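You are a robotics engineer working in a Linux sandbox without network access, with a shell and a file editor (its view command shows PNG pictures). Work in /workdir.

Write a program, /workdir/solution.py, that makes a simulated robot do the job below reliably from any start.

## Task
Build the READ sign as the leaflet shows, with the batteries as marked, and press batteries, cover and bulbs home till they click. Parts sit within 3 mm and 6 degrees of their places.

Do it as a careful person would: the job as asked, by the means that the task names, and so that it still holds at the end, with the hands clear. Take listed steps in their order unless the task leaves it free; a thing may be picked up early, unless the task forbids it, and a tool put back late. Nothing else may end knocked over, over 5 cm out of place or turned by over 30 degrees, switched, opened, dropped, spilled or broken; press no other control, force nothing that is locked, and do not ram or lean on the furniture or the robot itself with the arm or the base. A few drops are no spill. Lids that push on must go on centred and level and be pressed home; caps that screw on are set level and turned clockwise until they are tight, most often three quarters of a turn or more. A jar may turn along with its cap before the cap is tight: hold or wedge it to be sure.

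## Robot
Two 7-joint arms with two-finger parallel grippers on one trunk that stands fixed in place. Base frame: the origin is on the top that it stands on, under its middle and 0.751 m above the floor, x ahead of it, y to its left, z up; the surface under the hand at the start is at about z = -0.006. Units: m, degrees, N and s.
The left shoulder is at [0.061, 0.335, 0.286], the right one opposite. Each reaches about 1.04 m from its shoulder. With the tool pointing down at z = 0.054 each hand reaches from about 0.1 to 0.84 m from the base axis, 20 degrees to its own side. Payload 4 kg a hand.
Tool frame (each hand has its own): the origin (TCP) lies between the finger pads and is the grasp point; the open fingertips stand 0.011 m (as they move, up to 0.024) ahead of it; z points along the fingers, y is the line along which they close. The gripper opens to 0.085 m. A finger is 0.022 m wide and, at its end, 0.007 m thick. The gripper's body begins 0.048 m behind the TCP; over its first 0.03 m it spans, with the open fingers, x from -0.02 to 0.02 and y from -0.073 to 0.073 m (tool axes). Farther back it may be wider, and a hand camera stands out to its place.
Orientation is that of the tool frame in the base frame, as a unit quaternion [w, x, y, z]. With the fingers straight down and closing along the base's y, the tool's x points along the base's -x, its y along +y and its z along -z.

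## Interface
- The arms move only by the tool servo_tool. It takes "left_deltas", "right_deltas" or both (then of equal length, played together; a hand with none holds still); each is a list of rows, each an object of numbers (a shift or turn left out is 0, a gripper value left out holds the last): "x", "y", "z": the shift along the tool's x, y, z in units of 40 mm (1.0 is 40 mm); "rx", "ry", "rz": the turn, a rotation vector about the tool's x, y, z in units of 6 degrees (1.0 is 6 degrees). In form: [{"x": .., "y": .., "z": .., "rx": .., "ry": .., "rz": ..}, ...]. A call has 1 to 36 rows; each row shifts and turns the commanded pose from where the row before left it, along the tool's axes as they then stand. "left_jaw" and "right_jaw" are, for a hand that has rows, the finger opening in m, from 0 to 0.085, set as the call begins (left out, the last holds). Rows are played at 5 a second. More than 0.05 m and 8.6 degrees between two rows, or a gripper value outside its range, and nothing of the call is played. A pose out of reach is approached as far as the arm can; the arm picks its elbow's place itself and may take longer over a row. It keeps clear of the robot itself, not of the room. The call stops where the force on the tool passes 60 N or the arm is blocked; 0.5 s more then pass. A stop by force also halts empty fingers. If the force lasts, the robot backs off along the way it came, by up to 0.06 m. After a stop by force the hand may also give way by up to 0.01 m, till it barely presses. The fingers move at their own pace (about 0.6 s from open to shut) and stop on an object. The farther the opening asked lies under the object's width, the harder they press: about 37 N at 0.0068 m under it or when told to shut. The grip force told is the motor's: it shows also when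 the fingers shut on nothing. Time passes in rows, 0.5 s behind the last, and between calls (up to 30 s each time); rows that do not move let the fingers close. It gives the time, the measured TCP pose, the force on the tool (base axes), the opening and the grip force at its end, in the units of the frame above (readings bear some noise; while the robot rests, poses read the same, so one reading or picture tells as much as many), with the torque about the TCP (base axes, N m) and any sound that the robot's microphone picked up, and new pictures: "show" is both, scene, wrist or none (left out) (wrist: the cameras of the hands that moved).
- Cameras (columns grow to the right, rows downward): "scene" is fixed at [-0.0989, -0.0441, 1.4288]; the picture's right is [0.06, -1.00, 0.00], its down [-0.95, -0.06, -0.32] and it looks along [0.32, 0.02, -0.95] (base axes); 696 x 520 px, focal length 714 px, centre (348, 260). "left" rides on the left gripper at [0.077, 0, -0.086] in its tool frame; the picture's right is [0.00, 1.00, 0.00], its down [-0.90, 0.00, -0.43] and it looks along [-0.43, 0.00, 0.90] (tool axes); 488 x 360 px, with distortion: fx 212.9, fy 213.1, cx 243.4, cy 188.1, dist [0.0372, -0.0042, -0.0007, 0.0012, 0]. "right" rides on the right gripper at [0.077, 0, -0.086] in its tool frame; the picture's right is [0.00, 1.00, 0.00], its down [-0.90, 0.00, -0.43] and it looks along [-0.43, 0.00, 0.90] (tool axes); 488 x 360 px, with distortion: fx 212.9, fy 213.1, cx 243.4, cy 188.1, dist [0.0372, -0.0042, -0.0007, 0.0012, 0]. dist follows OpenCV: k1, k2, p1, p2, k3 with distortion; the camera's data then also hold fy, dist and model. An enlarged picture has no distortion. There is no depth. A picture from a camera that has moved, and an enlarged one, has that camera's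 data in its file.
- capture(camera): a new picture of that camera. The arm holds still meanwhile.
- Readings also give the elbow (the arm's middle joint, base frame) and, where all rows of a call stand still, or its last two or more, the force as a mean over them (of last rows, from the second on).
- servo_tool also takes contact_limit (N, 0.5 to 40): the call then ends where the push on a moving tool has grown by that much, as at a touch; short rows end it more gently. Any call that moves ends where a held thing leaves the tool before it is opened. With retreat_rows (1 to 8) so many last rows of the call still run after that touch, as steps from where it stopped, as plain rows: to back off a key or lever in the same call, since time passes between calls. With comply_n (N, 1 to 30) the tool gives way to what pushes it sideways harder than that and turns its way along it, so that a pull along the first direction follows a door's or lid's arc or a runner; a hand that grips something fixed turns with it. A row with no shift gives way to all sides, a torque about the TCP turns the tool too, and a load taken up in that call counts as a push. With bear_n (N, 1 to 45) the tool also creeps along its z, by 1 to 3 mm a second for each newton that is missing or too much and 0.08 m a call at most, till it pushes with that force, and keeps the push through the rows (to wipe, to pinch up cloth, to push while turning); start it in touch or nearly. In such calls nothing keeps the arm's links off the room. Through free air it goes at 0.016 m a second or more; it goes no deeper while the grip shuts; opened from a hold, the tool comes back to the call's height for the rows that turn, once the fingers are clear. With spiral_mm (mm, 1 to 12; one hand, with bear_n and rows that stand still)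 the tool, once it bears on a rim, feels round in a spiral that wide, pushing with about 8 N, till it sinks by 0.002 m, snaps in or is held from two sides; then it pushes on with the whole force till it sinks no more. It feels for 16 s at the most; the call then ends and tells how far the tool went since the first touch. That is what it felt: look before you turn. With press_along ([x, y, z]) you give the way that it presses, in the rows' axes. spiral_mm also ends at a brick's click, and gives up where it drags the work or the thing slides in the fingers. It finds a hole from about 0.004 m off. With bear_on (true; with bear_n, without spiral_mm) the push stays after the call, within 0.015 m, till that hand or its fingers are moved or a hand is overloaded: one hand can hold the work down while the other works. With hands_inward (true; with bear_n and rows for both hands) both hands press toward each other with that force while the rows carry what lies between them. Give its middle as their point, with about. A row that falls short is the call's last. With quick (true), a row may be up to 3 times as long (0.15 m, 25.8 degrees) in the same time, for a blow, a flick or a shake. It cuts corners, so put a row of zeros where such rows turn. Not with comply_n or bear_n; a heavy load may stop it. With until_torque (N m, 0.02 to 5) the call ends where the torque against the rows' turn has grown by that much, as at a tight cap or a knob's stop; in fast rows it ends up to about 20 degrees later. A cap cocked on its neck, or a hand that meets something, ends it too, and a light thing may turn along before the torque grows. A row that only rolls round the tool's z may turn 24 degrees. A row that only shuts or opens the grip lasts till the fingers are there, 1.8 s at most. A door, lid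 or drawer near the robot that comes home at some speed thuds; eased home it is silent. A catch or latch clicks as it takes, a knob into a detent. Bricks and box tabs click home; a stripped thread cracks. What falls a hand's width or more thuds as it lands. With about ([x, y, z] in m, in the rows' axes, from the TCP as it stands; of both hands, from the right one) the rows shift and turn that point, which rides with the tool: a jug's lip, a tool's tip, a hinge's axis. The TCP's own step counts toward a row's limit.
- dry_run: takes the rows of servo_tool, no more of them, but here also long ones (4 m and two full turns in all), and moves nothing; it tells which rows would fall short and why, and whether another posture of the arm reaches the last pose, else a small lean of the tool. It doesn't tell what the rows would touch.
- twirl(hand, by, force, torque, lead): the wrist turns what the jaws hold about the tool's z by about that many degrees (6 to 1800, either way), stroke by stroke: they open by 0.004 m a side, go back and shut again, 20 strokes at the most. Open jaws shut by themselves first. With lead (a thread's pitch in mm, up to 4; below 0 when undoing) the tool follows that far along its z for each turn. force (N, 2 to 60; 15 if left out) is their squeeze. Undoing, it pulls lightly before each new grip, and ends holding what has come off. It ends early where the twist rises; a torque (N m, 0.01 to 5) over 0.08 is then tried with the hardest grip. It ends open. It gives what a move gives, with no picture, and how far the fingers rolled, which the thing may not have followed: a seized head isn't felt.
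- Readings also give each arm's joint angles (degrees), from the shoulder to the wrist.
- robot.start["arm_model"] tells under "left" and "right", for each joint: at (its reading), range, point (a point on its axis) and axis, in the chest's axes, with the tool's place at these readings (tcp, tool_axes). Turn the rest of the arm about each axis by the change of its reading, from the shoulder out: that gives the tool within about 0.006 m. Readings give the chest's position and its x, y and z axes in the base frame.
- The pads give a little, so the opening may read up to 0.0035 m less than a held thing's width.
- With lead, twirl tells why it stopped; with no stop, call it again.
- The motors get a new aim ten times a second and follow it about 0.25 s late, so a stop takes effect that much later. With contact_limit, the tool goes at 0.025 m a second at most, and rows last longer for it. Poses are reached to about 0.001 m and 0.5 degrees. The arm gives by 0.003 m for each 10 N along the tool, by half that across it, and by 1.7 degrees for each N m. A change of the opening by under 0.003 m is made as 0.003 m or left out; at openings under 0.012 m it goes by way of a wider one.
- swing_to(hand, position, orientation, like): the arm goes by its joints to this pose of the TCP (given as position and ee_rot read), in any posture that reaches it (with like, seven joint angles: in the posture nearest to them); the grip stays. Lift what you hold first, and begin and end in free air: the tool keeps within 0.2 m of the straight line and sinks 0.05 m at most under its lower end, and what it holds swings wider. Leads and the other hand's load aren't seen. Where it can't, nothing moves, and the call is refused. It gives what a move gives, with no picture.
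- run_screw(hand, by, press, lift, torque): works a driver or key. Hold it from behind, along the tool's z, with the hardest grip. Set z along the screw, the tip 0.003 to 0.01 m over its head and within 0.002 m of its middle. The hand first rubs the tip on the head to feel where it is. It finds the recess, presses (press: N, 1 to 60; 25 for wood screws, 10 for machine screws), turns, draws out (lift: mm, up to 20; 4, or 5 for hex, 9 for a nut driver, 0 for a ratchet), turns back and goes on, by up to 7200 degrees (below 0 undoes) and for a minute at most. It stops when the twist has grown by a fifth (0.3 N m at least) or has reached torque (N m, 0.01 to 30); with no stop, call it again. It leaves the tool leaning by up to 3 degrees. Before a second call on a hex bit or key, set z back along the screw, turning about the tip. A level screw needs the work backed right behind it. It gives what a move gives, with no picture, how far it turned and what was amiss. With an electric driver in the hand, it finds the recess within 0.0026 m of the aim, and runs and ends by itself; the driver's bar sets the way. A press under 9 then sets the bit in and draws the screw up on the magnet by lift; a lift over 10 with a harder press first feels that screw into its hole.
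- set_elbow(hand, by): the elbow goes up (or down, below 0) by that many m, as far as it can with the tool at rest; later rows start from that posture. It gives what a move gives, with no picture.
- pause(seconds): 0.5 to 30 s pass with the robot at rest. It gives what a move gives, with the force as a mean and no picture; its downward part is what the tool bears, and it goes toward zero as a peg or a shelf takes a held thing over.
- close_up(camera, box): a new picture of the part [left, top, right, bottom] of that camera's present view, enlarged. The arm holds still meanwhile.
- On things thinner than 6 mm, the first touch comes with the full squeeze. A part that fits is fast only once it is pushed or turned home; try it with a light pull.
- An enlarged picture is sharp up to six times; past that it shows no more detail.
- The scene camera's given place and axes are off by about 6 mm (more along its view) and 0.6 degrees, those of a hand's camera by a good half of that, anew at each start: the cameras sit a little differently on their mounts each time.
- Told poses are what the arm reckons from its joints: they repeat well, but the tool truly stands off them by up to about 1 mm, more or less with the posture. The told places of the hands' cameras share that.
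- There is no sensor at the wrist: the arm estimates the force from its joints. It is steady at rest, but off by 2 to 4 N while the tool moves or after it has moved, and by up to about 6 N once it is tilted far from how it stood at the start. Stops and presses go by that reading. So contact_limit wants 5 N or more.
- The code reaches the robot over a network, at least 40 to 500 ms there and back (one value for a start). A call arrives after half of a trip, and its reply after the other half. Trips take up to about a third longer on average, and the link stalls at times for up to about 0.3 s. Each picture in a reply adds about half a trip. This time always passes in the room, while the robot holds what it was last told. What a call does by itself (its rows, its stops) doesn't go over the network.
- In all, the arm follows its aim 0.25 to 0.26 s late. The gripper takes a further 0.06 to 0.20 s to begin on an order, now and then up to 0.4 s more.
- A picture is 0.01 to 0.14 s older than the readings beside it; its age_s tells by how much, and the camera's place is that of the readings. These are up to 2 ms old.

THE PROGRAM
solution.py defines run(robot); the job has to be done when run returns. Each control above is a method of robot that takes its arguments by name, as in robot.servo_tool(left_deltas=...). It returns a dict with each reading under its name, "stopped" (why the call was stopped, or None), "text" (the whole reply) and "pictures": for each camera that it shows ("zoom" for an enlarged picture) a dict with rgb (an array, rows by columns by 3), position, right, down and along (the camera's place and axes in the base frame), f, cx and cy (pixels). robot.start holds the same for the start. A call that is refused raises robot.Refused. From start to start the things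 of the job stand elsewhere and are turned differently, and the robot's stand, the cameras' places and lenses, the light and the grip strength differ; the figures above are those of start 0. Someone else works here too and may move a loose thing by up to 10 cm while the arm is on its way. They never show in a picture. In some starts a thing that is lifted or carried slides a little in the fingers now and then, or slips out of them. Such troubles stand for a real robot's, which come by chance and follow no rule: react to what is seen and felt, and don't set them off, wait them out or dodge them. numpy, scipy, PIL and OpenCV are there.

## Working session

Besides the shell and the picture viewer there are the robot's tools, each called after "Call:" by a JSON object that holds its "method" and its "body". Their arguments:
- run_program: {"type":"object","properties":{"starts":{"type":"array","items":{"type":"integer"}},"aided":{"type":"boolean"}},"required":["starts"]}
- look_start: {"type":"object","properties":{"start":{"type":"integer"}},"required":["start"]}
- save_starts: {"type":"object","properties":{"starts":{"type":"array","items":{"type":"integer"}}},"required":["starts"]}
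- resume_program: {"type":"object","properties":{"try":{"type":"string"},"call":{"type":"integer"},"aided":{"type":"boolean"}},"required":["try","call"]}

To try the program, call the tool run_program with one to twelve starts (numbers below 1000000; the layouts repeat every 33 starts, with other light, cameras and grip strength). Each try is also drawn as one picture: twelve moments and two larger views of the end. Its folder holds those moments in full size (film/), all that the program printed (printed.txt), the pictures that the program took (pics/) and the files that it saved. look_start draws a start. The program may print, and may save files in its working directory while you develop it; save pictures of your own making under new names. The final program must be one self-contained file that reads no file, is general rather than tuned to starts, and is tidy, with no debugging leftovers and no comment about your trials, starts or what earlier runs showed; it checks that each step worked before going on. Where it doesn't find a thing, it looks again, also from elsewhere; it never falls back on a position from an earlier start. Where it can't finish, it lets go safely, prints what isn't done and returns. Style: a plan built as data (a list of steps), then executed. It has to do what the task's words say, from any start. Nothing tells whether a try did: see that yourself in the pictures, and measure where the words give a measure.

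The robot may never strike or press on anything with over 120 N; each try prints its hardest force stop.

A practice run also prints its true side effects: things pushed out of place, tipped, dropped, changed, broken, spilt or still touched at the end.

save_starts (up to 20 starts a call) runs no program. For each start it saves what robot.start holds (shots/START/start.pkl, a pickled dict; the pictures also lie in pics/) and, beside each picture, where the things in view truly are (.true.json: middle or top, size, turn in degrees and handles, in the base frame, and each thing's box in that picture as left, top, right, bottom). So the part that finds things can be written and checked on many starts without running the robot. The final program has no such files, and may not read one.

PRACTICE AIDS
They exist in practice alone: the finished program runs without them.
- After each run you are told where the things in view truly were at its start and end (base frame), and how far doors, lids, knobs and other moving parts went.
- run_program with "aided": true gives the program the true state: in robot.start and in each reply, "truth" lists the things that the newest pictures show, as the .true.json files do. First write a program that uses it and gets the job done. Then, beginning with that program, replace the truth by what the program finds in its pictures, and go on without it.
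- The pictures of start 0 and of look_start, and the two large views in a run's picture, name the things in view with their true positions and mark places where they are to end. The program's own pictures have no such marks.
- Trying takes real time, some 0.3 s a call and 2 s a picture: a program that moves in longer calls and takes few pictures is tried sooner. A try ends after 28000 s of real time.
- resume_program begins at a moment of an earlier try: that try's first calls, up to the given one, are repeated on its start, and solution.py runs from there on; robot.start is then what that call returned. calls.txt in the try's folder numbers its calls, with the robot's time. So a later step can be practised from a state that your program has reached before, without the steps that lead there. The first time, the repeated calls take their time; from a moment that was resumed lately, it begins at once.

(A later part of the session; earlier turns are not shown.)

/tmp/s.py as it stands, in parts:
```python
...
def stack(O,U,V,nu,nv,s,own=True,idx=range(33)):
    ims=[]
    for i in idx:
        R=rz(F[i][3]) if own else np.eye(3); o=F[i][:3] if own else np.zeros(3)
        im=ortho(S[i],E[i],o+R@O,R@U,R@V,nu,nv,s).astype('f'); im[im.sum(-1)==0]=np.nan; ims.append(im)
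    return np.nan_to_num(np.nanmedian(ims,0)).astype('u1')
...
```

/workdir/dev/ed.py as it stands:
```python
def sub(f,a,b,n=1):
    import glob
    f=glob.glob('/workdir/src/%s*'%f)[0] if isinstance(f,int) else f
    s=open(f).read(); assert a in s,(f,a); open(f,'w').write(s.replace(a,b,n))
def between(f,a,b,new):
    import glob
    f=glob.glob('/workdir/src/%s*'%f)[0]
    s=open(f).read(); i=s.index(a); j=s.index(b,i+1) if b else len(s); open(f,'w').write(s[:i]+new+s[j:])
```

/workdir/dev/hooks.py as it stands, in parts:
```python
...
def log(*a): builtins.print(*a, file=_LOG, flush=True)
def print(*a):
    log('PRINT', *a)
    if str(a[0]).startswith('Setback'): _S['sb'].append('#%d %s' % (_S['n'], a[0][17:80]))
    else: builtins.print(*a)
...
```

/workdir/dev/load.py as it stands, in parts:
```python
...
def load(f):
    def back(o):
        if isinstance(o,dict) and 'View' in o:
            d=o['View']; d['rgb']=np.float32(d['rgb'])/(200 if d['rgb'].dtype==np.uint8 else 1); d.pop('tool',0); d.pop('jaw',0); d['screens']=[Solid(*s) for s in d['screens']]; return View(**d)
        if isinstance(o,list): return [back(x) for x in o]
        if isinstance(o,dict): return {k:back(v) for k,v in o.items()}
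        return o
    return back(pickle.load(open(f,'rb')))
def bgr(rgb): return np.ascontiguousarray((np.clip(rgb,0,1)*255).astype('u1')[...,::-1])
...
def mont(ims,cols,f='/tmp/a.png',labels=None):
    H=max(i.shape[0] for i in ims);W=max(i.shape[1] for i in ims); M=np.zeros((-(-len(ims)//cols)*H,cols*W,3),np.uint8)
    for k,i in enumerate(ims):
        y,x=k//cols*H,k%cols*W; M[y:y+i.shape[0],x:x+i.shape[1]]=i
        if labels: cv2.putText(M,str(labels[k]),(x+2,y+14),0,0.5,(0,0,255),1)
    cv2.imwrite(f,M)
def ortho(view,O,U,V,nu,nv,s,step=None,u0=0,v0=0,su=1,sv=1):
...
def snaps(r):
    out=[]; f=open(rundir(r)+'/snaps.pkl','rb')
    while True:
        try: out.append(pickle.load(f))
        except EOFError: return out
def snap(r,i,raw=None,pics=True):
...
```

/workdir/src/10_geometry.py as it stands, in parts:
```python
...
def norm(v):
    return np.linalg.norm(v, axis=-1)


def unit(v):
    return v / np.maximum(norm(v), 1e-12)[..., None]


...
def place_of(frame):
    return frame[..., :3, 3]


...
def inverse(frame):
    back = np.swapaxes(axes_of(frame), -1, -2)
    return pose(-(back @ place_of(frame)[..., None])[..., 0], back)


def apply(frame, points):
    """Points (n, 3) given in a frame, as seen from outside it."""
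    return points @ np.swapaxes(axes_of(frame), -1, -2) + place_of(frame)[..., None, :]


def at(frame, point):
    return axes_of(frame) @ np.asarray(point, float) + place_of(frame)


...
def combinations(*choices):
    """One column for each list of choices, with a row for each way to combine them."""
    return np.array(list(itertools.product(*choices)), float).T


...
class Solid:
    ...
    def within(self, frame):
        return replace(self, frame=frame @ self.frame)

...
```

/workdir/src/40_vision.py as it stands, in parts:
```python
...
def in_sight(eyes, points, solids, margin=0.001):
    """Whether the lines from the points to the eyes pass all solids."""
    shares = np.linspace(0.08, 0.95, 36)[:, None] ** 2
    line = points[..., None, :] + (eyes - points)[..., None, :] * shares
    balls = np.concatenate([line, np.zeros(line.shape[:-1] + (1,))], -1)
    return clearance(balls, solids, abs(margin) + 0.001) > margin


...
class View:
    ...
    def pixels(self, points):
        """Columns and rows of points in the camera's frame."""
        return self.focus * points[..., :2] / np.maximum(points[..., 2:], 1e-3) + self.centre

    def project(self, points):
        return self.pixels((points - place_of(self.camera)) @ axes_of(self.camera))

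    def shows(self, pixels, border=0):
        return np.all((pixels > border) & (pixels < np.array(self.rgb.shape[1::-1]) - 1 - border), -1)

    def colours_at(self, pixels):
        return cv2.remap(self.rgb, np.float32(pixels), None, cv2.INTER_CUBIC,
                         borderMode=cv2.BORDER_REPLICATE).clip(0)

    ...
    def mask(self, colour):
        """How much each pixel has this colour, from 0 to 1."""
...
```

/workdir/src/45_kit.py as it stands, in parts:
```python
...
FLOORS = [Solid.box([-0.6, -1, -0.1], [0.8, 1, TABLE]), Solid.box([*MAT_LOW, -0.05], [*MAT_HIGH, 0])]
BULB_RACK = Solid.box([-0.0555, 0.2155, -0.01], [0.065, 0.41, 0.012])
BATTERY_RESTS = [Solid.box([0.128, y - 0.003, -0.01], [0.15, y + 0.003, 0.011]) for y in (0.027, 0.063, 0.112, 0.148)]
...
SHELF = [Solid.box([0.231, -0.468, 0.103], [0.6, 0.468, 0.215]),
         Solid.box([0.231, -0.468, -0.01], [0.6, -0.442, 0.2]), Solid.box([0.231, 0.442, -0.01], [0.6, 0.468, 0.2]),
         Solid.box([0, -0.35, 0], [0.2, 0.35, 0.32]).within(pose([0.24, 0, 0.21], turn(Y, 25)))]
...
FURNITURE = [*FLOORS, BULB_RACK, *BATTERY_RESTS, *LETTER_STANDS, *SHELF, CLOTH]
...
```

```bash
cd /workdir && cat /tmp/t3.py | head -40; echo ------; cat /tmp/t4.py | head -30; cat src/60_sign.py
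```

```text
exec(open('dev/load.py').read())
k=8
D=load(f'runs/014_start{k}/data.pkl'); b=Bench(D['sign'],rig_of(k).stand()); b.parts=[p for p in b.parts if p.kind.name in('letter R','pink bulb')]
print(D['survey'][0].rgb.shape, D['close'][0][2][0].rgb.shape, D['close'][0][2][0].focus, len(finger_balls(0.02)), len(gripper_balls(0.02)), {n:len(k.balls) for n,k in KINDS.items()})
b.discover(D['survey']); ims=[]
print([t['centre'] for t in A[k] if t['name']=='pink bulb'])
cs=[place_of(p.pose) for p in b.parts[1:]]+[np.array(t['centre']) for t in A[k] if t['name']=='pink bulb']
for c in cs:
    p=Part(KINDS['pink bulb']); bb=Bench(D['sign'],b.stand); print(c*1e3,[round(s,2) for f,s in bb.candidates(p,D['survey'],c)])
    V=sorted([v for v in D['survey'] if v.shows(v.project(c),10)],key=lambda v:norm(place_of(v.camera)-c))[:8]
    ims+=[cv2.resize(cv2.getRectSubPix(bgr(v.rgb),(90,90),tuple(v.project(c))),(150,150)) for v in V]+[np.zeros((150,150,3),'u1')]*(8-len(V))
mont(ims,8)
print(rig_of(8).arms['left'].limits)
------
exec(open('dev/load.py').read())
F=pickle.load(open('/tmp/found.pkl','rb')); print(F.keys())
for k in map(int,sys.argv[1:]):
    D=load(f'runs/014_start{k}/data.pkl'); rig=rig_of(k); b=Bench(D['sign'],rig.stand())
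    b.parts=[Part(KINDS[n],b.settled(KINDS[n],T)) for (n,T,V) in D['close']]; pl=Planner(rig,b); print('start',k)
    for seat in [s for st in PLAN for s in st]:
        p=next(p for p in b.parts if p.kind is seat.kind and not p.seat); t=time.time()
        m=pl.move(p,*pl.seat_goals(seat)); how='direct'
        if m is None: m=pl.move(p,*pl.spare_goals(p,place_of(p.pose))); how='STAGE'
        if m is None: print(p.kind.name,'NONE','%.0fs'%(time.time()-t))
        else: print('%-11s'%p.kind.name,how,m.hand,'lean %d/%d'%(lean_of(m.grip.tool),lean_of(m.goal@m.grip.in_part)),'open %.0f'%(1e3*(m.grip.opening-m.grip.width)),'tip in part',(1e3*at(m.grip.in_part,fingertip(m.grip.width)*Z)).round(1),'%.0fs'%(time.time()-t))
        p.seat=seat; p.pose=b.home(seat)
# ---------------------------------------------------------------- finding the sign

UNKNOWN_BENCH = [Solid.box([-1, -1, -0.1], [1, 1, 0.13]), Solid.box([0.44, -1, 0], [1, 1, 0.22])]


def spot_sign(view):
    """The sign's rough pose, by matching its top to the picture laid flat; and how well it matches."""
    cell = 0.002
    xs, ys = np.arange(0.0, 0.56, cell), np.arange(-0.55, 0.45, cell)
    pixels = view.project(np.stack(np.broadcast_arrays(xs[:, None], ys, DECK), -1))
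    flat = view.colours_at(pixels)[..., 2].copy()
    flat[~view.shows(pixels)] = np.median(flat)
    matches = []
    for yaw in np.arange(-20, 21, 1.0):
        template = np.full((121, 201), 0.5, np.float32)
        for points, shade in [(DECK_CORNERS, 1)] + [(mark.points, 0.4) for mark in DECK_MARKS]:
            corners = (points @ turn(Z, yaw).T)[:, 1::-1] / cell + [100, 60]
            cv2.fillConvexPoly(template, cv2.convexHull(np.int32(np.round(corners))), shade)
        _, match, _, (column, row) = cv2.minMaxLoc(cv2.matchTemplate(flat, template, cv2.TM_CCOEFF_NORMED))
        matches.append((pose([xs[row + 60], ys[column + 100], 0], turn(Z, yaw)), match))
    return max(matches, key=lambda found: found[1])


def align_to_sign(view, sign, spread, reaches):
    """The sign's pose as this view has it, and the matching share of its marks."""
    change, hits, wanted = fit_outlines(
        [(view, DECK_MARKS, view.screens)],
        lambda x: [inverse(view.camera) @ nudged(sign, x)], np.repeat(spread, 3), reaches)
    return nudged(sign, change), hits[0] / max(wanted[0], 20)


def sign_in(view):
    """The sign's pose as this view has it, with nothing known before; None if it isn't there."""
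    sign, match = spot_sign(view)
    if match < 0.45:
        return None
    sign, _ = align_to_sign(view, sign, [0.02, 0.5], (0.008, 0.006, 0.004))
    sign, share = align_to_sign(view, sign, [0.02, 2], (0.003, 0.002, 0.001))
    return sign if share > 0.7 else None


def find_sign(rig):
    """Look over the bench from above, from one place after another."""
    for hand in HANDS:
        tool = rig.tool(hand)
        rig.glide(hand, shifted(tool, [min(0, 0.39 - tool[0, 3]), 0, max(0, 0.3 - tool[2, 3])]))
    rig.park("right", UNKNOWN_BENCH)
    for y in (-0.05, 0.12, -0.2):
        area = combinations([0.12, 0.42], [y - 0.33, y + 0.33], [0.0]).T
        rig.look("left", area.mean(0, keepdims=True) + 0.14 * Z, Z, 0.28, UNKNOWN_BENCH)
        sign = sign_in(rig.picture("left", area))
        if sign is not None:
            return pose(place_of(sign), turn(Z, heading(sign[:3, 0])))
    raise Setback("the sign's base is not to be seen")


def calibration_views(rig, hand, sign, solids):
    """Views of the sign from several sides, each with the edges of its marks."""
    side = np.sign(rig.arms[hand].shoulder[1])
    corners, found = apply(sign, DECK_CORNERS), []
    for x, y in ((0, 0), (-0.55, 0.1), (0, -0.6), (0.45, 0), (0, 0.7), (-0.3, 0.3), (0.3, -0.3), (-0.3, -0.3)):
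        if not rig.look(hand, corners, np.array([x, y * side, 1]), 0.27, solids):
            continue
        view = rig.picture(hand, apply(sign, DECK_CORNERS * [1.15, 1.08, 1]))
        seen = sign_in(view)
        if seen is not None:
            found.append((view, view.edges(DECK_MARKS, inverse(view.camera) @ seen, 0.001, view.screens)[0]))
        if len(found) == 5:
            return found
    raise Setback(f"the {hand} camera cannot make out the sign's marks")


def solve_mounts(found, sign):
    """The sign's pose and each camera's error on its mount that best explain the views."""
    spread = np.r_[[0.02] * 3, 3, ([0.004, 0.004, 0.008] + [0.5] * 3) * 2, [0.0004] * 3 * len(found)]

    def unpack(scaled):
        x = scaled * spread
        errors = {"left": nudged(pose(), x[4:10]), "right": nudged(pose(), x[10:16])}
        return nudged(sign, np.r_[x[:3], 0, 0, x[3]]), errors, x[16:].reshape(-1, 3)

    def misses(scaled):
        frame, errors, arm_errors = unpack(scaled)
        return np.concatenate([scaled] + [
            view.misses(edges, inverse(view.camera @ errors[view.hand]) @ shifted(frame, arm_error))
            for (view, edges), arm_error in zip(found, arm_errors)])

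    return unpack(least_squares(misses, np.zeros(len(spread)), loss="soft_l1").x)[:2]
```

```bash
cd /workdir && cat > /tmp/t1.py <<'E'
exec(open('/workdir/dev/load.py').read())
def edge(views,F,a,b,n,scr,reach=0.012):
    out=[]
    s=np.arange(-reach,reach,0.00025); P=np.linspace(a,b,25)[:,None]+s[:,None]*n
    for v in views:
        W=apply(F,P.reshape(-1,3)).reshape(P.shape); px=v.project(W); eye=at(inverse(F),place_of(v.camera))
        ok=v.shows(px,3).all(1)&in_sight(place_of(v.camera),W[:,len(s)//2]+0.004*Z,v.screens+scr)
        if ok.sum()<8 or (eye-a)@n>0.0: continue     # only from the inner side: the top edge is the outline
        g=np.median(norm(np.diff(v.colours_at(px[ok]),axis=1)),0); out.append((a@n+s[g.argmax()]+0.000125)*n.sum()*1e3)
    return '%.1f(%d,%.1f)'%(np.median(out),len(out),np.median(np.abs(out-np.median(out)))) if out else '-'
ims=[]
for r in (28,3,7,8,12,25):
    SN=snaps(r); V=[]
    for raw in SN[:60]:
        name,b,a=snap(r,0,raw,False)
        if name=='review': V+=snap(r,0,raw)[2][0]; B=b
        if len(V)>55: break
    F=B.frame; a=np.array; scr=[s.within(F) for s in SHELF]
    print(r,'rack x',edge(V,F,a([-.055,.23,.012]),a([-.055,.39,.012]),-X,scr),edge(V,F,a([.06,.23,.012]),a([.06,.39,.012]),X,scr),'y',edge(V,F,a([-.04,.2155,.012]),a([.05,.2155,.012]),-Y,scr),edge(V,F,a([-.04,.405,.012]),a([.05,.405,.012]),Y,scr),
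      'mat x',edge(V,F,a([-.095,.2,0]),a([-.095,.4,0]),-X,scr),edge(V,F,a([.205,.1,0]),a([.205,.4,0]),X,scr),edge(V,F,a([.205,-.1,0]),a([.205,-.4,0]),X,scr),'y',edge(V,F,a([-.08,-.43,0]),a([.19,-.43,0]),-Y,scr),edge(V,F,a([-.08,.43,0]),a([.19,.43,0]),Y,scr))
    v=min((v for v in V if v.shows(v.project(apply(F,a([[-.1,.45,0],[.15,.45,0],[.03,.6,0]])),5).all()),key=lambda v:norm((at(inverse(F),place_of(v.camera))-[0.03,0.48,0])[:2]))
    ims.append(ortho(v,at(F,a([0.03,0.5,0.02])),-F[:3,1],-F[:3,0],300,400,0.001,0.05,0.5,0.03,-1,-1))
mont(ims,6)
E
python3 /tmp/t1.py
```

```text
  File "/tmp/t1.py", line 21
    v=min((v for v in V if v.shows(v.project(apply(F,a([[-.1,.45,0],[.15,.45,0],[.03,.6,0]])),5).all()),key=lambda v:norm((at(inverse(F),place_of(v.camera))-[0.03,0.48,0])[:2]))
                                                                                                       ^
SyntaxError: invalid syntax
```

View /tmp/a.png

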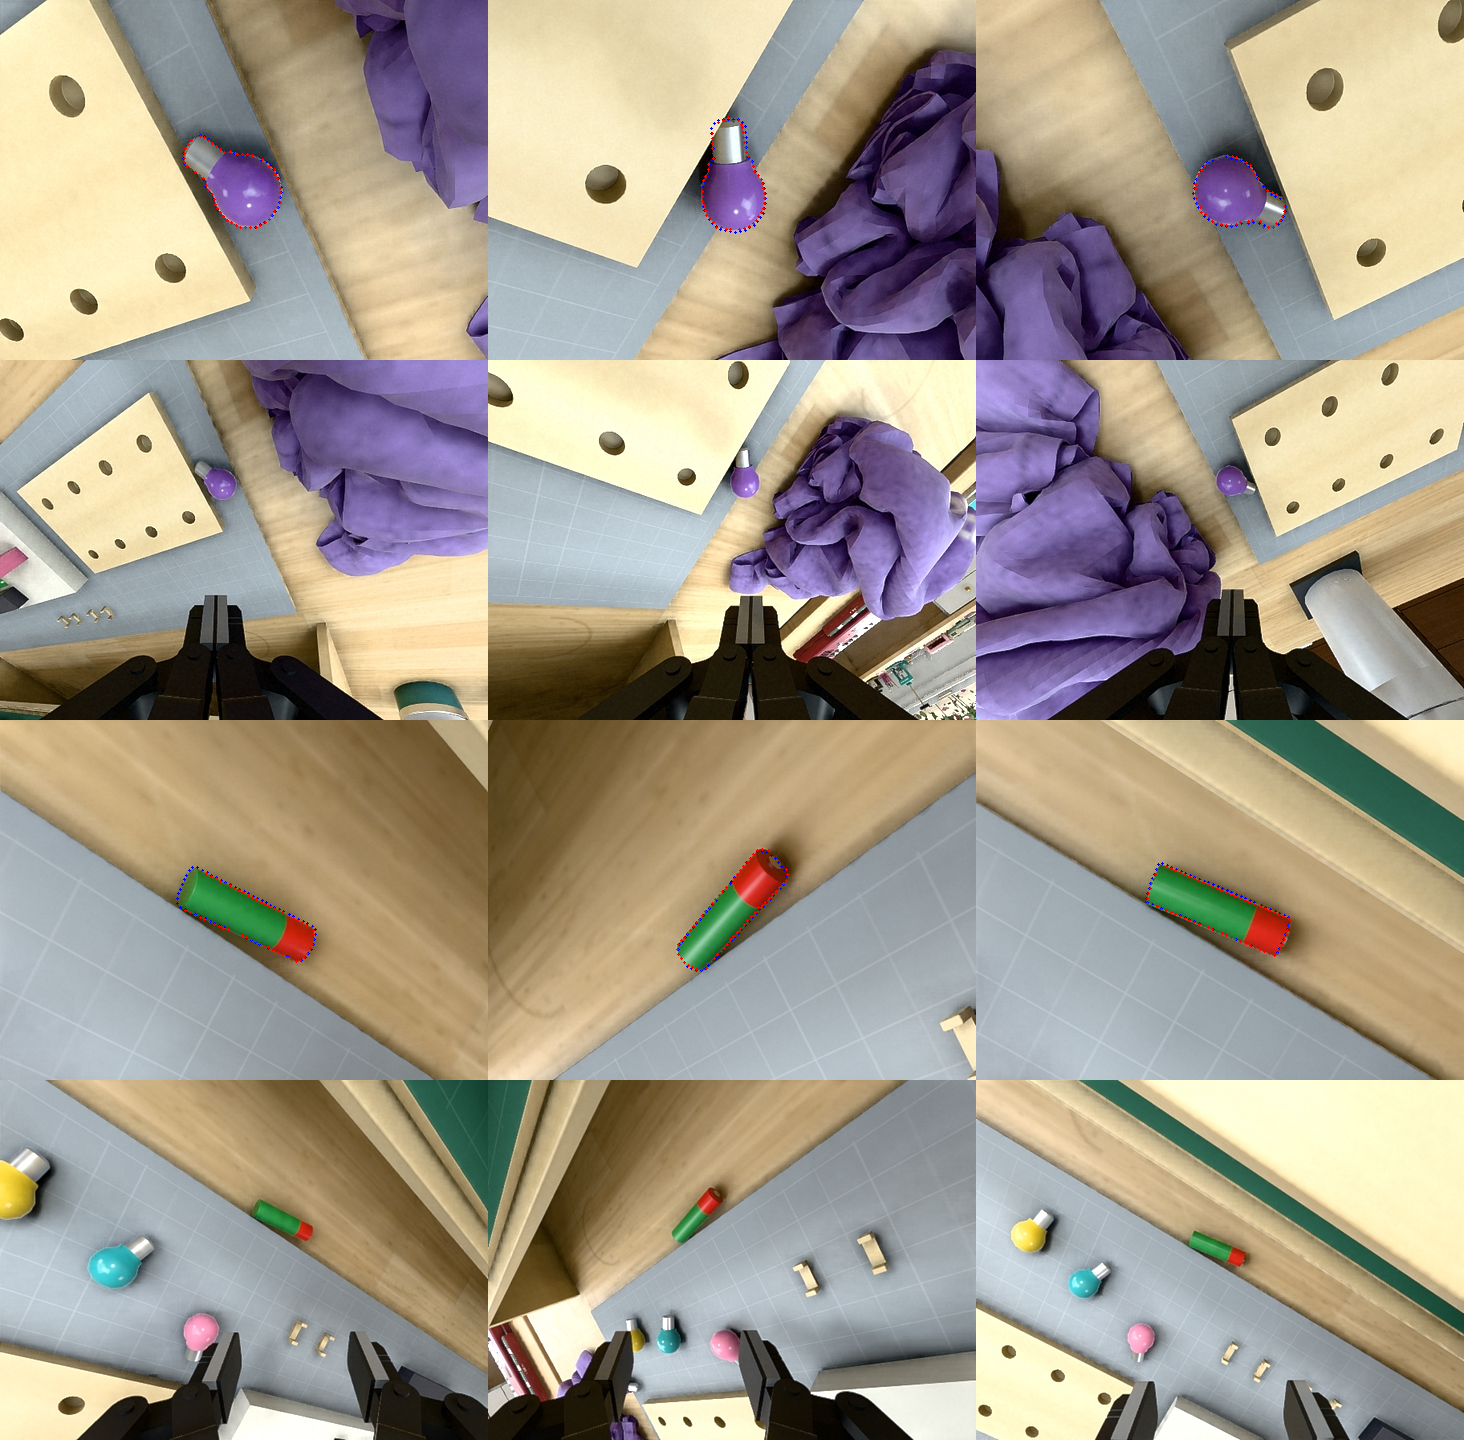

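```bash
cd /workdir && sed -i 's/\[.03,.6,0\]\])),5).all())/[.03,.6,0]]))),5).all())/' /tmp/t1.py && python3 /tmp/t1.py
```

```text
28 rack x -54.9(15,0.2) 65.1(11,0.2) y 205.9(5,0.2) 400.1(12,0.2) mat x -94.6(16,0.2) 204.6(18,0.4) 204.6(18,0.2) y -429.1(15,0.2) 429.6(12,1.0)
3 rack x -55.1(13,0.2) 64.9(11,0.2) y 205.9(4,0.0) 400.5(10,0.6) mat x -94.9(15,0.2) 204.2(22,0.4) 204.2(22,0.2) y -429.6(13,0.0) 429.6(11,0.8)
7 rack x -54.4(9,0.2) 65.3(10,0.1) y 206.2(4,0.1) 400.5(12,0.5) mat x -93.9(13,0.2) 204.6(26,0.2) 204.4(17,0.8) y -429.9(13,0.2) 429.6(11,0.5)
8 rack x -54.8(14,0.1) 65.4(6,0.0) y 206.6(13,0.2) 401.1(14,0.2) mat x -94.1(15,0.2) 204.4(26,0.4) 203.6(16,0.2) y -429.5(10,0.8) 430.9(17,0.5)
12 rack x -55.4(9,0.2) 64.4(11,0.2) y 205.9(6,0.0) 399.9(5,0.0) mat x -94.9(10,0.2) 203.9(12,0.5) 204.6(15,0.2) y -429.9(11,0.2) 429.5(6,0.1)
25 rack x -54.9(11,0.2) 65.1(9,0.5) y 206.1(4,0.0) 400.5(8,0.4) mat x -94.1(12,0.2) 204.1(15,0.5) 203.4(19,0.8) y -429.9(15,0.5) 430.6(7,0.5)
```

View /tmp/a.png

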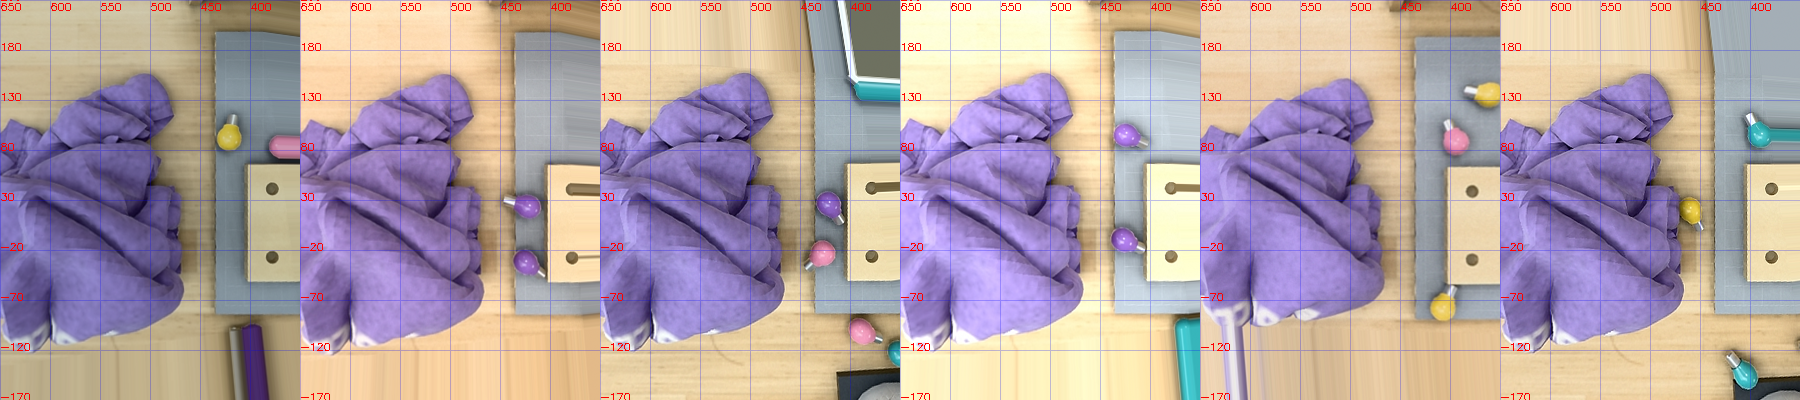

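```bash
cd /workdir && python3 - <<'E'
exec(open('dev/ed.py').read())
sub(45,"[-0.0555, 0.2155, -0.01], [0.065, 0.41, 0.012]","[-0.055, 0.206, -0.01], [0.065, 0.4, 0.012]")
E
cat > /tmp/t1.py <<'E'
exec(open('/workdir/dev/load.py').read())
r=7;SN=snaps(r); V=[]
for raw in SN:
    name,b,a=snap(r,0,raw,False)
    if name=='review': V+=snap(r,0,raw)[2][0]; B=b
F=B.frame;a=np.array
def wire(v,solids,sc=1.5):
    im=cv2.resize(bgr(v.rgb),None,fx=sc,fy=sc,interpolation=cv2.INTER_CUBIC)
    for s in solids:
        h=list(vars(s).values()); T,half,rad=h[:3]; C=combinations([-1,1],[-1,1],[-1,1]).T
        for i,j in itertools.combinations(range(8),2):
            if np.abs(C[i]-C[j]).sum()==2:
                P=apply(inverse(v.camera)@F@T,np.linspace(C[i],C[j],60)*(half+rad)); P=P[P[:,2]>0.02]
                if len(P)>1: cv2.polylines(im,[np.int32(((v.pixels(P)+.5)*sc-.5).clip(-3e3,3e3)*16)],False,(0,0,255),1,cv2.LINE_AA,4)
    return im
def pick(p,eye): return min((v for v in V if v.shows(v.project(at(F,a(p))),70)),key=lambda v:norm(at(inverse(F),place_of(v.camera))-eye))
ims=[wire(pick(p,e),FURNITURE[1:-1]) for p,e in [([.14,.09,0],[.1,.1,.1]),([0.03,-.3,0],[0,-.2,.2]),([.23,.3,.1],[-.1,.3,.1]),([.23,.1,.1],[.3,.1,.3])]]
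mont(ims,2)
xs,ys,zs=np.arange(-.13,.18,.001),np.arange(.44,.6,.001),np.arange(-.008,.1,.002)
W=[v for v in V if v.shows(v.project(at(F,a([0.02,.51,.03]))),30) and norm(at(inverse(F),place_of(v.camera))[:2]-[0.02,.5])<0.25]; print(len(W))
cost=[]
for z in zs:
    P=apply(F,combinations(xs,ys,[z]).T).reshape(len(xs),len(ys),3); G=[]
    for v in W:
        px=v.project(P); g=np.log(v.colours_at(px).mean(-1)+.05); g=g-cv2.GaussianBlur(g,(0,0),5); g/=np.sqrt(cv2.GaussianBlur(g*g,(0,0),5)+1e-4); g[~v.shows(px)]=np.nan; G.append(g)
    cost.append(cv2.GaussianBlur(np.nan_to_num(np.nanstd(G,0),nan=1),(0,0),4))
H=zs[np.argmin(cost,0)]*1e3
print('    ',np.int32(np.round(ys[::10]*1e3)))
for x,row in list(zip(xs,H))[::15][::-1]: print('%4d'%round(x*1e3),' '.join('%3d'%h for h in row[::10]))
E
python3 /tmp/t1.py 2>/dev/null
```

```text
42
     [440 450 460 470 480 490 500 510 520 530 540 550 560 570 580 590]
 170  72  -8  -8  34  -8   0   0   4  20  46  72  54  83  76  72  40
 155  -8  -8  -8  -8  -8  60  76  94  88  70  92  92  81  76  44  68
 140  -8  -8  -8  -8  -2   6  13  18  16  98  90  30  54  76  42  68
 125  -8  -8  -8  -8   2  12  16  22  98  92  88  83  52  76  72  50
 110  -8  -8  -8  -8   2   2  92 100  98  66  74  83  79  76  70  66
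  95  -8  -8  -8  -8  -8  -8  79  88  38  92  26  72  10  74  70  68
  80  -8  -8  -8  -8  -8  -8  40  46  38  30  68  90  86  78  79  62
  65  -8  -8  -8  -8  -8  90  12  44  54  56  66  92  86  83  79  -2
  50  -8  -8  -8  -8  -8  -4  79  46 100  86  86  90  98 100  98  94
  35  74  -8  -8  -8  90  32  26  56  34   4 100 100  96  94  90  88
  20  72  -8  -8  22  20  60  58  86  86  79  98  96  92  88  83  98
   5  90  -8  -8  56   6  90  81 100 100  98  88  86  98  96  92  88
 -10  -8  -8  -8  90  30  74  86  64   2  -8 100  46  92  94  81  81
 -25  -8  -8  -8  20  20  12  98 100  -8  98  79  74  68 100  60  72
 -40  72  -8  -6  68  58  56  83  94  36  24  16  12  60  56  50  46
 -55  -8  -8  -8  -8  34  96  10  79  83  81  88  86  92 100  74  96
 -70  -8  -8  -8  -6  70  30  30  32  42  76  48  32  62  60  52  60
 -85  -8  -8  -6  -8  32  83  81  76  83  66  64  60  79  79  74  68
-100  -8  -8  -8  -8  96  -6   2   4   2  -6  60  58  50  98  54  40
-115  -8  -8  -8  -8  -8 100  -8  62 100  -8  62  90 100  90  90  98
-130  -8  -8  -8  62  34  -8  22   4  66  -8  56  54  94  98  83  98
```

View /tmp/a.png

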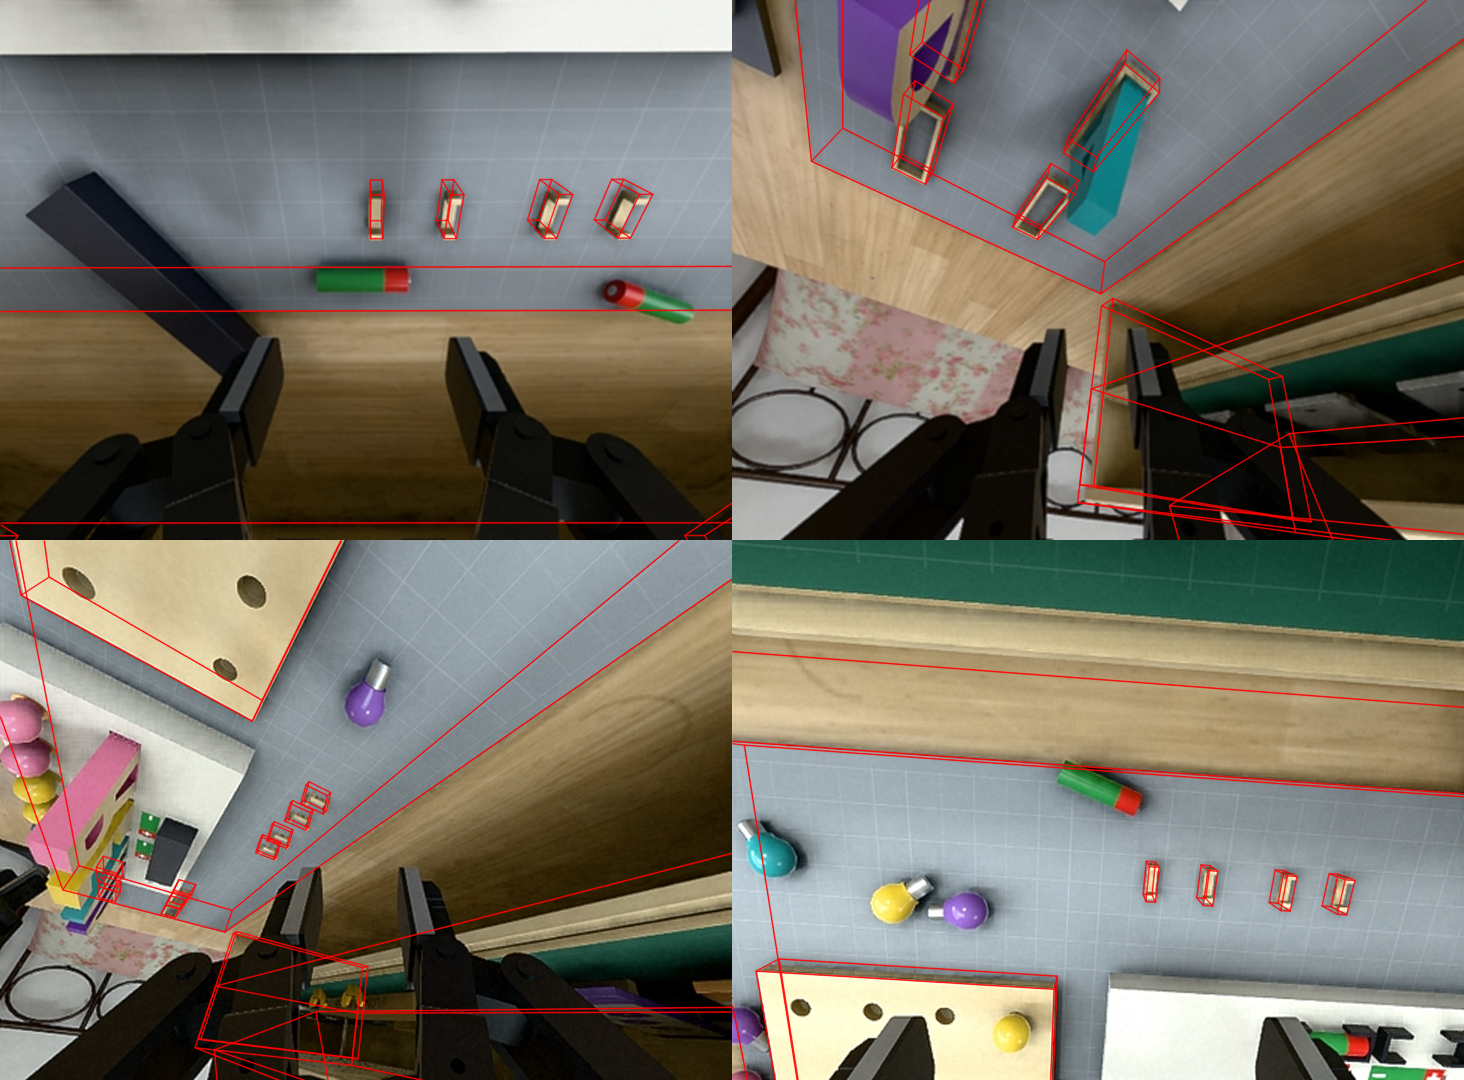

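```bash
cd /workdir && cat > /tmp/t1.py <<'E'
exec(open('/workdir/dev/load.py').read())
a=np.array; V=[]
for r in (7,8,25):
  for raw in snaps(r):
    name,b,_=snap(r,0,raw,False)
    if name=='review':
        for v in snap(r,0,raw)[2][0]:
            v.camera=inverse(b.frame)@v.camera; v.screens=[s.within(inverse(b.frame)) for s in v.screens]; v.r=r; V.append(v)
xs,ys,zs=np.arange(-.13,.18,.015),np.arange(.44,.6,.01),np.arange(-.006,.12,.003)
P=combinations(xs,ys,zs).T; no=np.zeros(len(P))
for v in V:
    if v.r==7 and norm(place_of(v.camera)-[0,.5,0])<0.5:
        px=v.project(P); ok=v.shows(px,2)&(px[:,1]<230); m=cv2.dilate(v.mask('purple'),np.ones((3,3)))
        i=np.int32(px[ok].round()); no[ok]+=(m[i[:,1],i[:,0]]<0.05)&(v.rgb[i[:,1],i[:,0]].max(1)>0.3)&(v.rgb[i[:,1],i[:,0],1]>v.rgb[i[:,1],i[:,0],2]*0.95)
H=np.where(no.reshape(len(xs),len(ys),-1)<1,zs,-.009).max(-1)*1e3
print('   ',np.int32(np.round(ys*1e3)))
for x,row in list(zip(xs,H))[::-1]: print('%4d'%round(x*1e3),' '.join('%3d'%h for h in row))
xs,zs,ys=np.arange(.21,.30,.00025),np.arange(.08,.25,.00025),np.linspace(-.35,.35,29)
T=np.zeros((len(zs),len(xs)));N=T+3
for v in V:
    e=place_of(v.camera)
    if e[0]<-0.05: continue
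    ang=np.arctan2(zs[:,None]-e[2],xs-e[0]); A_=np.arange(ang.min(),ang.max(),0.001); d=np.hypot(.24-e[0],.15-e[2])
    P=np.stack(np.broadcast_arrays(e[0]+d*np.cos(A_),(e[1]+ys[:,None]*.4).clip(-.42,.42),e[2]+d*np.sin(A_)),-1); px=v.project(P)
    c=np.log(v.colours_at(px)+.05); g=np.gradient(c,axis=1); ok=v.shows(px,3)&(px[...,1]<230); g[~ok]=0
    s=norm(g.sum(0))/np.maximum(ok.sum(0),8); s=np.minimum(s/0.02,1)*(s>=ndimage.maximum_filter1d(s,5)); s=ndimage.gaussian_filter1d(s,0.0006/d/0.001); s/=max(s.max(),.05)
    T+=np.interp(ang,A_,s); N+=np.interp(ang,A_,ok.sum(0)>5)
T=T/N; im=bgr(np.dstack([T/T.max()]*3))[::-1].copy()
for x in range(210,300,10): cv2.putText(im,str(x),((x-210)*4,10),0,.35,(0,0,255)); im[::8,(x-210)*4]=(0,0,255)
for z in range(90,250,10): cv2.putText(im,str(z),(0,len(zs)-1-(z-80)*4),0,.35,(0,0,255)); im[len(zs)-1-(z-80)*4,::8]=(0,0,255)
cv2.imwrite('/tmp/a.png',im)
E
python3 /tmp/t1.py
```

```text
    [440 450 460 470 480 490 500 510 520 530 540 550 560 570 580 590]
 170  -9  -9  -9  -9  -9  -9  -9  -9  -9  -9  -9  -9 117 117 117 117
 155  -9  -9  -9  -9  -9  -9   6   6   6  -9  -9  -9 117 117 117 117
 140  -9  -9  -9  -9  -9   9  15  24  90  15   6   3 117 117 117 117
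 125  -9  -9  -9  -9   9  18  24  42 117 117 117 111 117 117 117 117
 110  -9  -9  -9  -9   0  24  33  51  54 113 117 117 117 117 117 117
  95  -9  -9  -9  -9  -9  -9  45  57 117 117 117 117 117 117 117 117
  80  -9  -9  -9  -9  -9  -9  54  87 117 117 117 117 117 117 117 117
  65  -9  -9  -9  -9  -9   9  93 105  98 102 117 117 117 117 117 117
  50  -9  -9  -9  -9  -9 117 117 117 117 117 117 117 117 117 117 117
  35  -9  -9  -9  -9  36 117 117 117 117 117 117 117 117 117 117 117
  20  -9  -9  -9  18  42  72 117 117 117 117 117 117 117 117 117 117
   5  -9  -9  -9  12  63 117 117 117 117 117 117 117 117 117 117 117
 -10  -9  -9  -9  -9  78 111 117 117 117 117 117 117 117 117 117 117
 -25  -9  -9  -9  24  81 117 117 117 117 117 117 117 117 117 117 117
 -40  -9  -9  -9  20  83 102 111 117 117 117 117 117 117 117 117 117
 -55  -9  -9  -9  -9  63  75  83  93  98 102  98 117 113 117 117 108
 -70  -9  -9  -9  -9  -9  48  54  60  66  75  75 113 117 117 117 113
 -85  -9  -9  -9  -9  -9  -9  -9  -9  -9  -9  -9 111  90 117 113  -9
-100  -9  -9  -9  -9  -9  -9  -9  -9  -9  -9  -9  96  90 117 117 117
-115  -9  -9  -9  -9  -9  -9  -9  -9  -9  -9  -9  93  90  90 117  -9
-130  -9  -9  -9  -9  -9  -9  -9  -9  -9  -9  -9  72  72  68 117  66
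```

View /tmp/a.png

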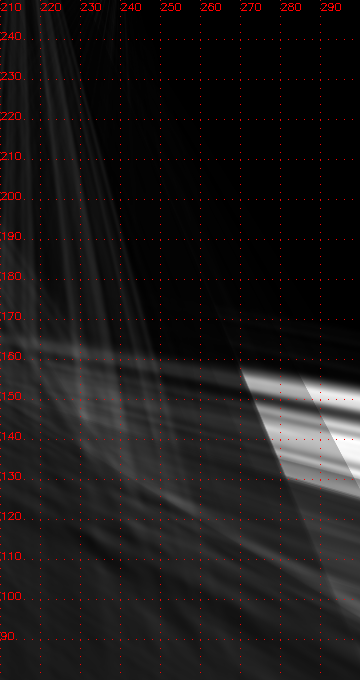

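```bash
cd /workdir && python3 - <<'E'
s=open('/tmp/t1.py').read()
i=s.index("xs,ys,zs=np.arange(-.13"); j=s.index("xs,zs,ys=")
s=s[:i]+'''
E=np.array([place_of(v.camera) for v in V]); ims=[]
for want in ([0,.12],[.05,.2],[0,.33],[.12,.3],[.17,.2],[.2,.27],[.25,.33],[.15,.15]):
    def vis(v): px=v.project(a([[.23,v.camera[1,3],z] for z in (.1,.2)])); return (v.shows(px,10)&(px[:,1]<250)).sum()
    v=min((v for v in V if abs(v.camera[1,3])<.38),key=lambda v:norm(v.camera[[0,2],3]-want)-.1*vis(v)); e=place_of(v.camera); print(e*1e3)
    im=ortho(v,[.24,e[1],.15],-Y,np.cross(Y,unit((e-[.24,0,.15])*[1,0,1])),170,800,.0002); n=np.cross(Y,unit((e-[.24,0,.15])*[1,0,1])); o=unit(([.24,0,.15]-e)*[1,0,1])
    for k,p in enumerate(eval(sys.argv[1])):
        d=a([p[0]/1e3,e[1],p[1]/1e3])-e; row=int(400+(d@n)/(d@o)*(([.24,0,.15]-e)@o)/.0002); cv2.line(im,(k*14,row),(k*14+20,row),(0,0,255)); cv2.putText(im,'%d,%d'%p,(k*14+22,row+3),0,.35,(255,0,0))
    ims.append(im)
mont(ims,8)
'''
open('/tmp/t1.py','w').write(s)
E
python3 /tmp/t1.py "[(231,215),(231,197),(231,103),(245,103),(245,118)]"
```

```text
[ 23.67 104.63 175.86]
[ 38.59  62.98 181.56]
[ -52.84 -133.78  358.9 ]
[205.06  46.54 293.08]
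[205.06  46.54 293.08]
[205.06  46.54 293.08]
[214.39 206.84 290.21]
[167.46 150.03 187.04]
```

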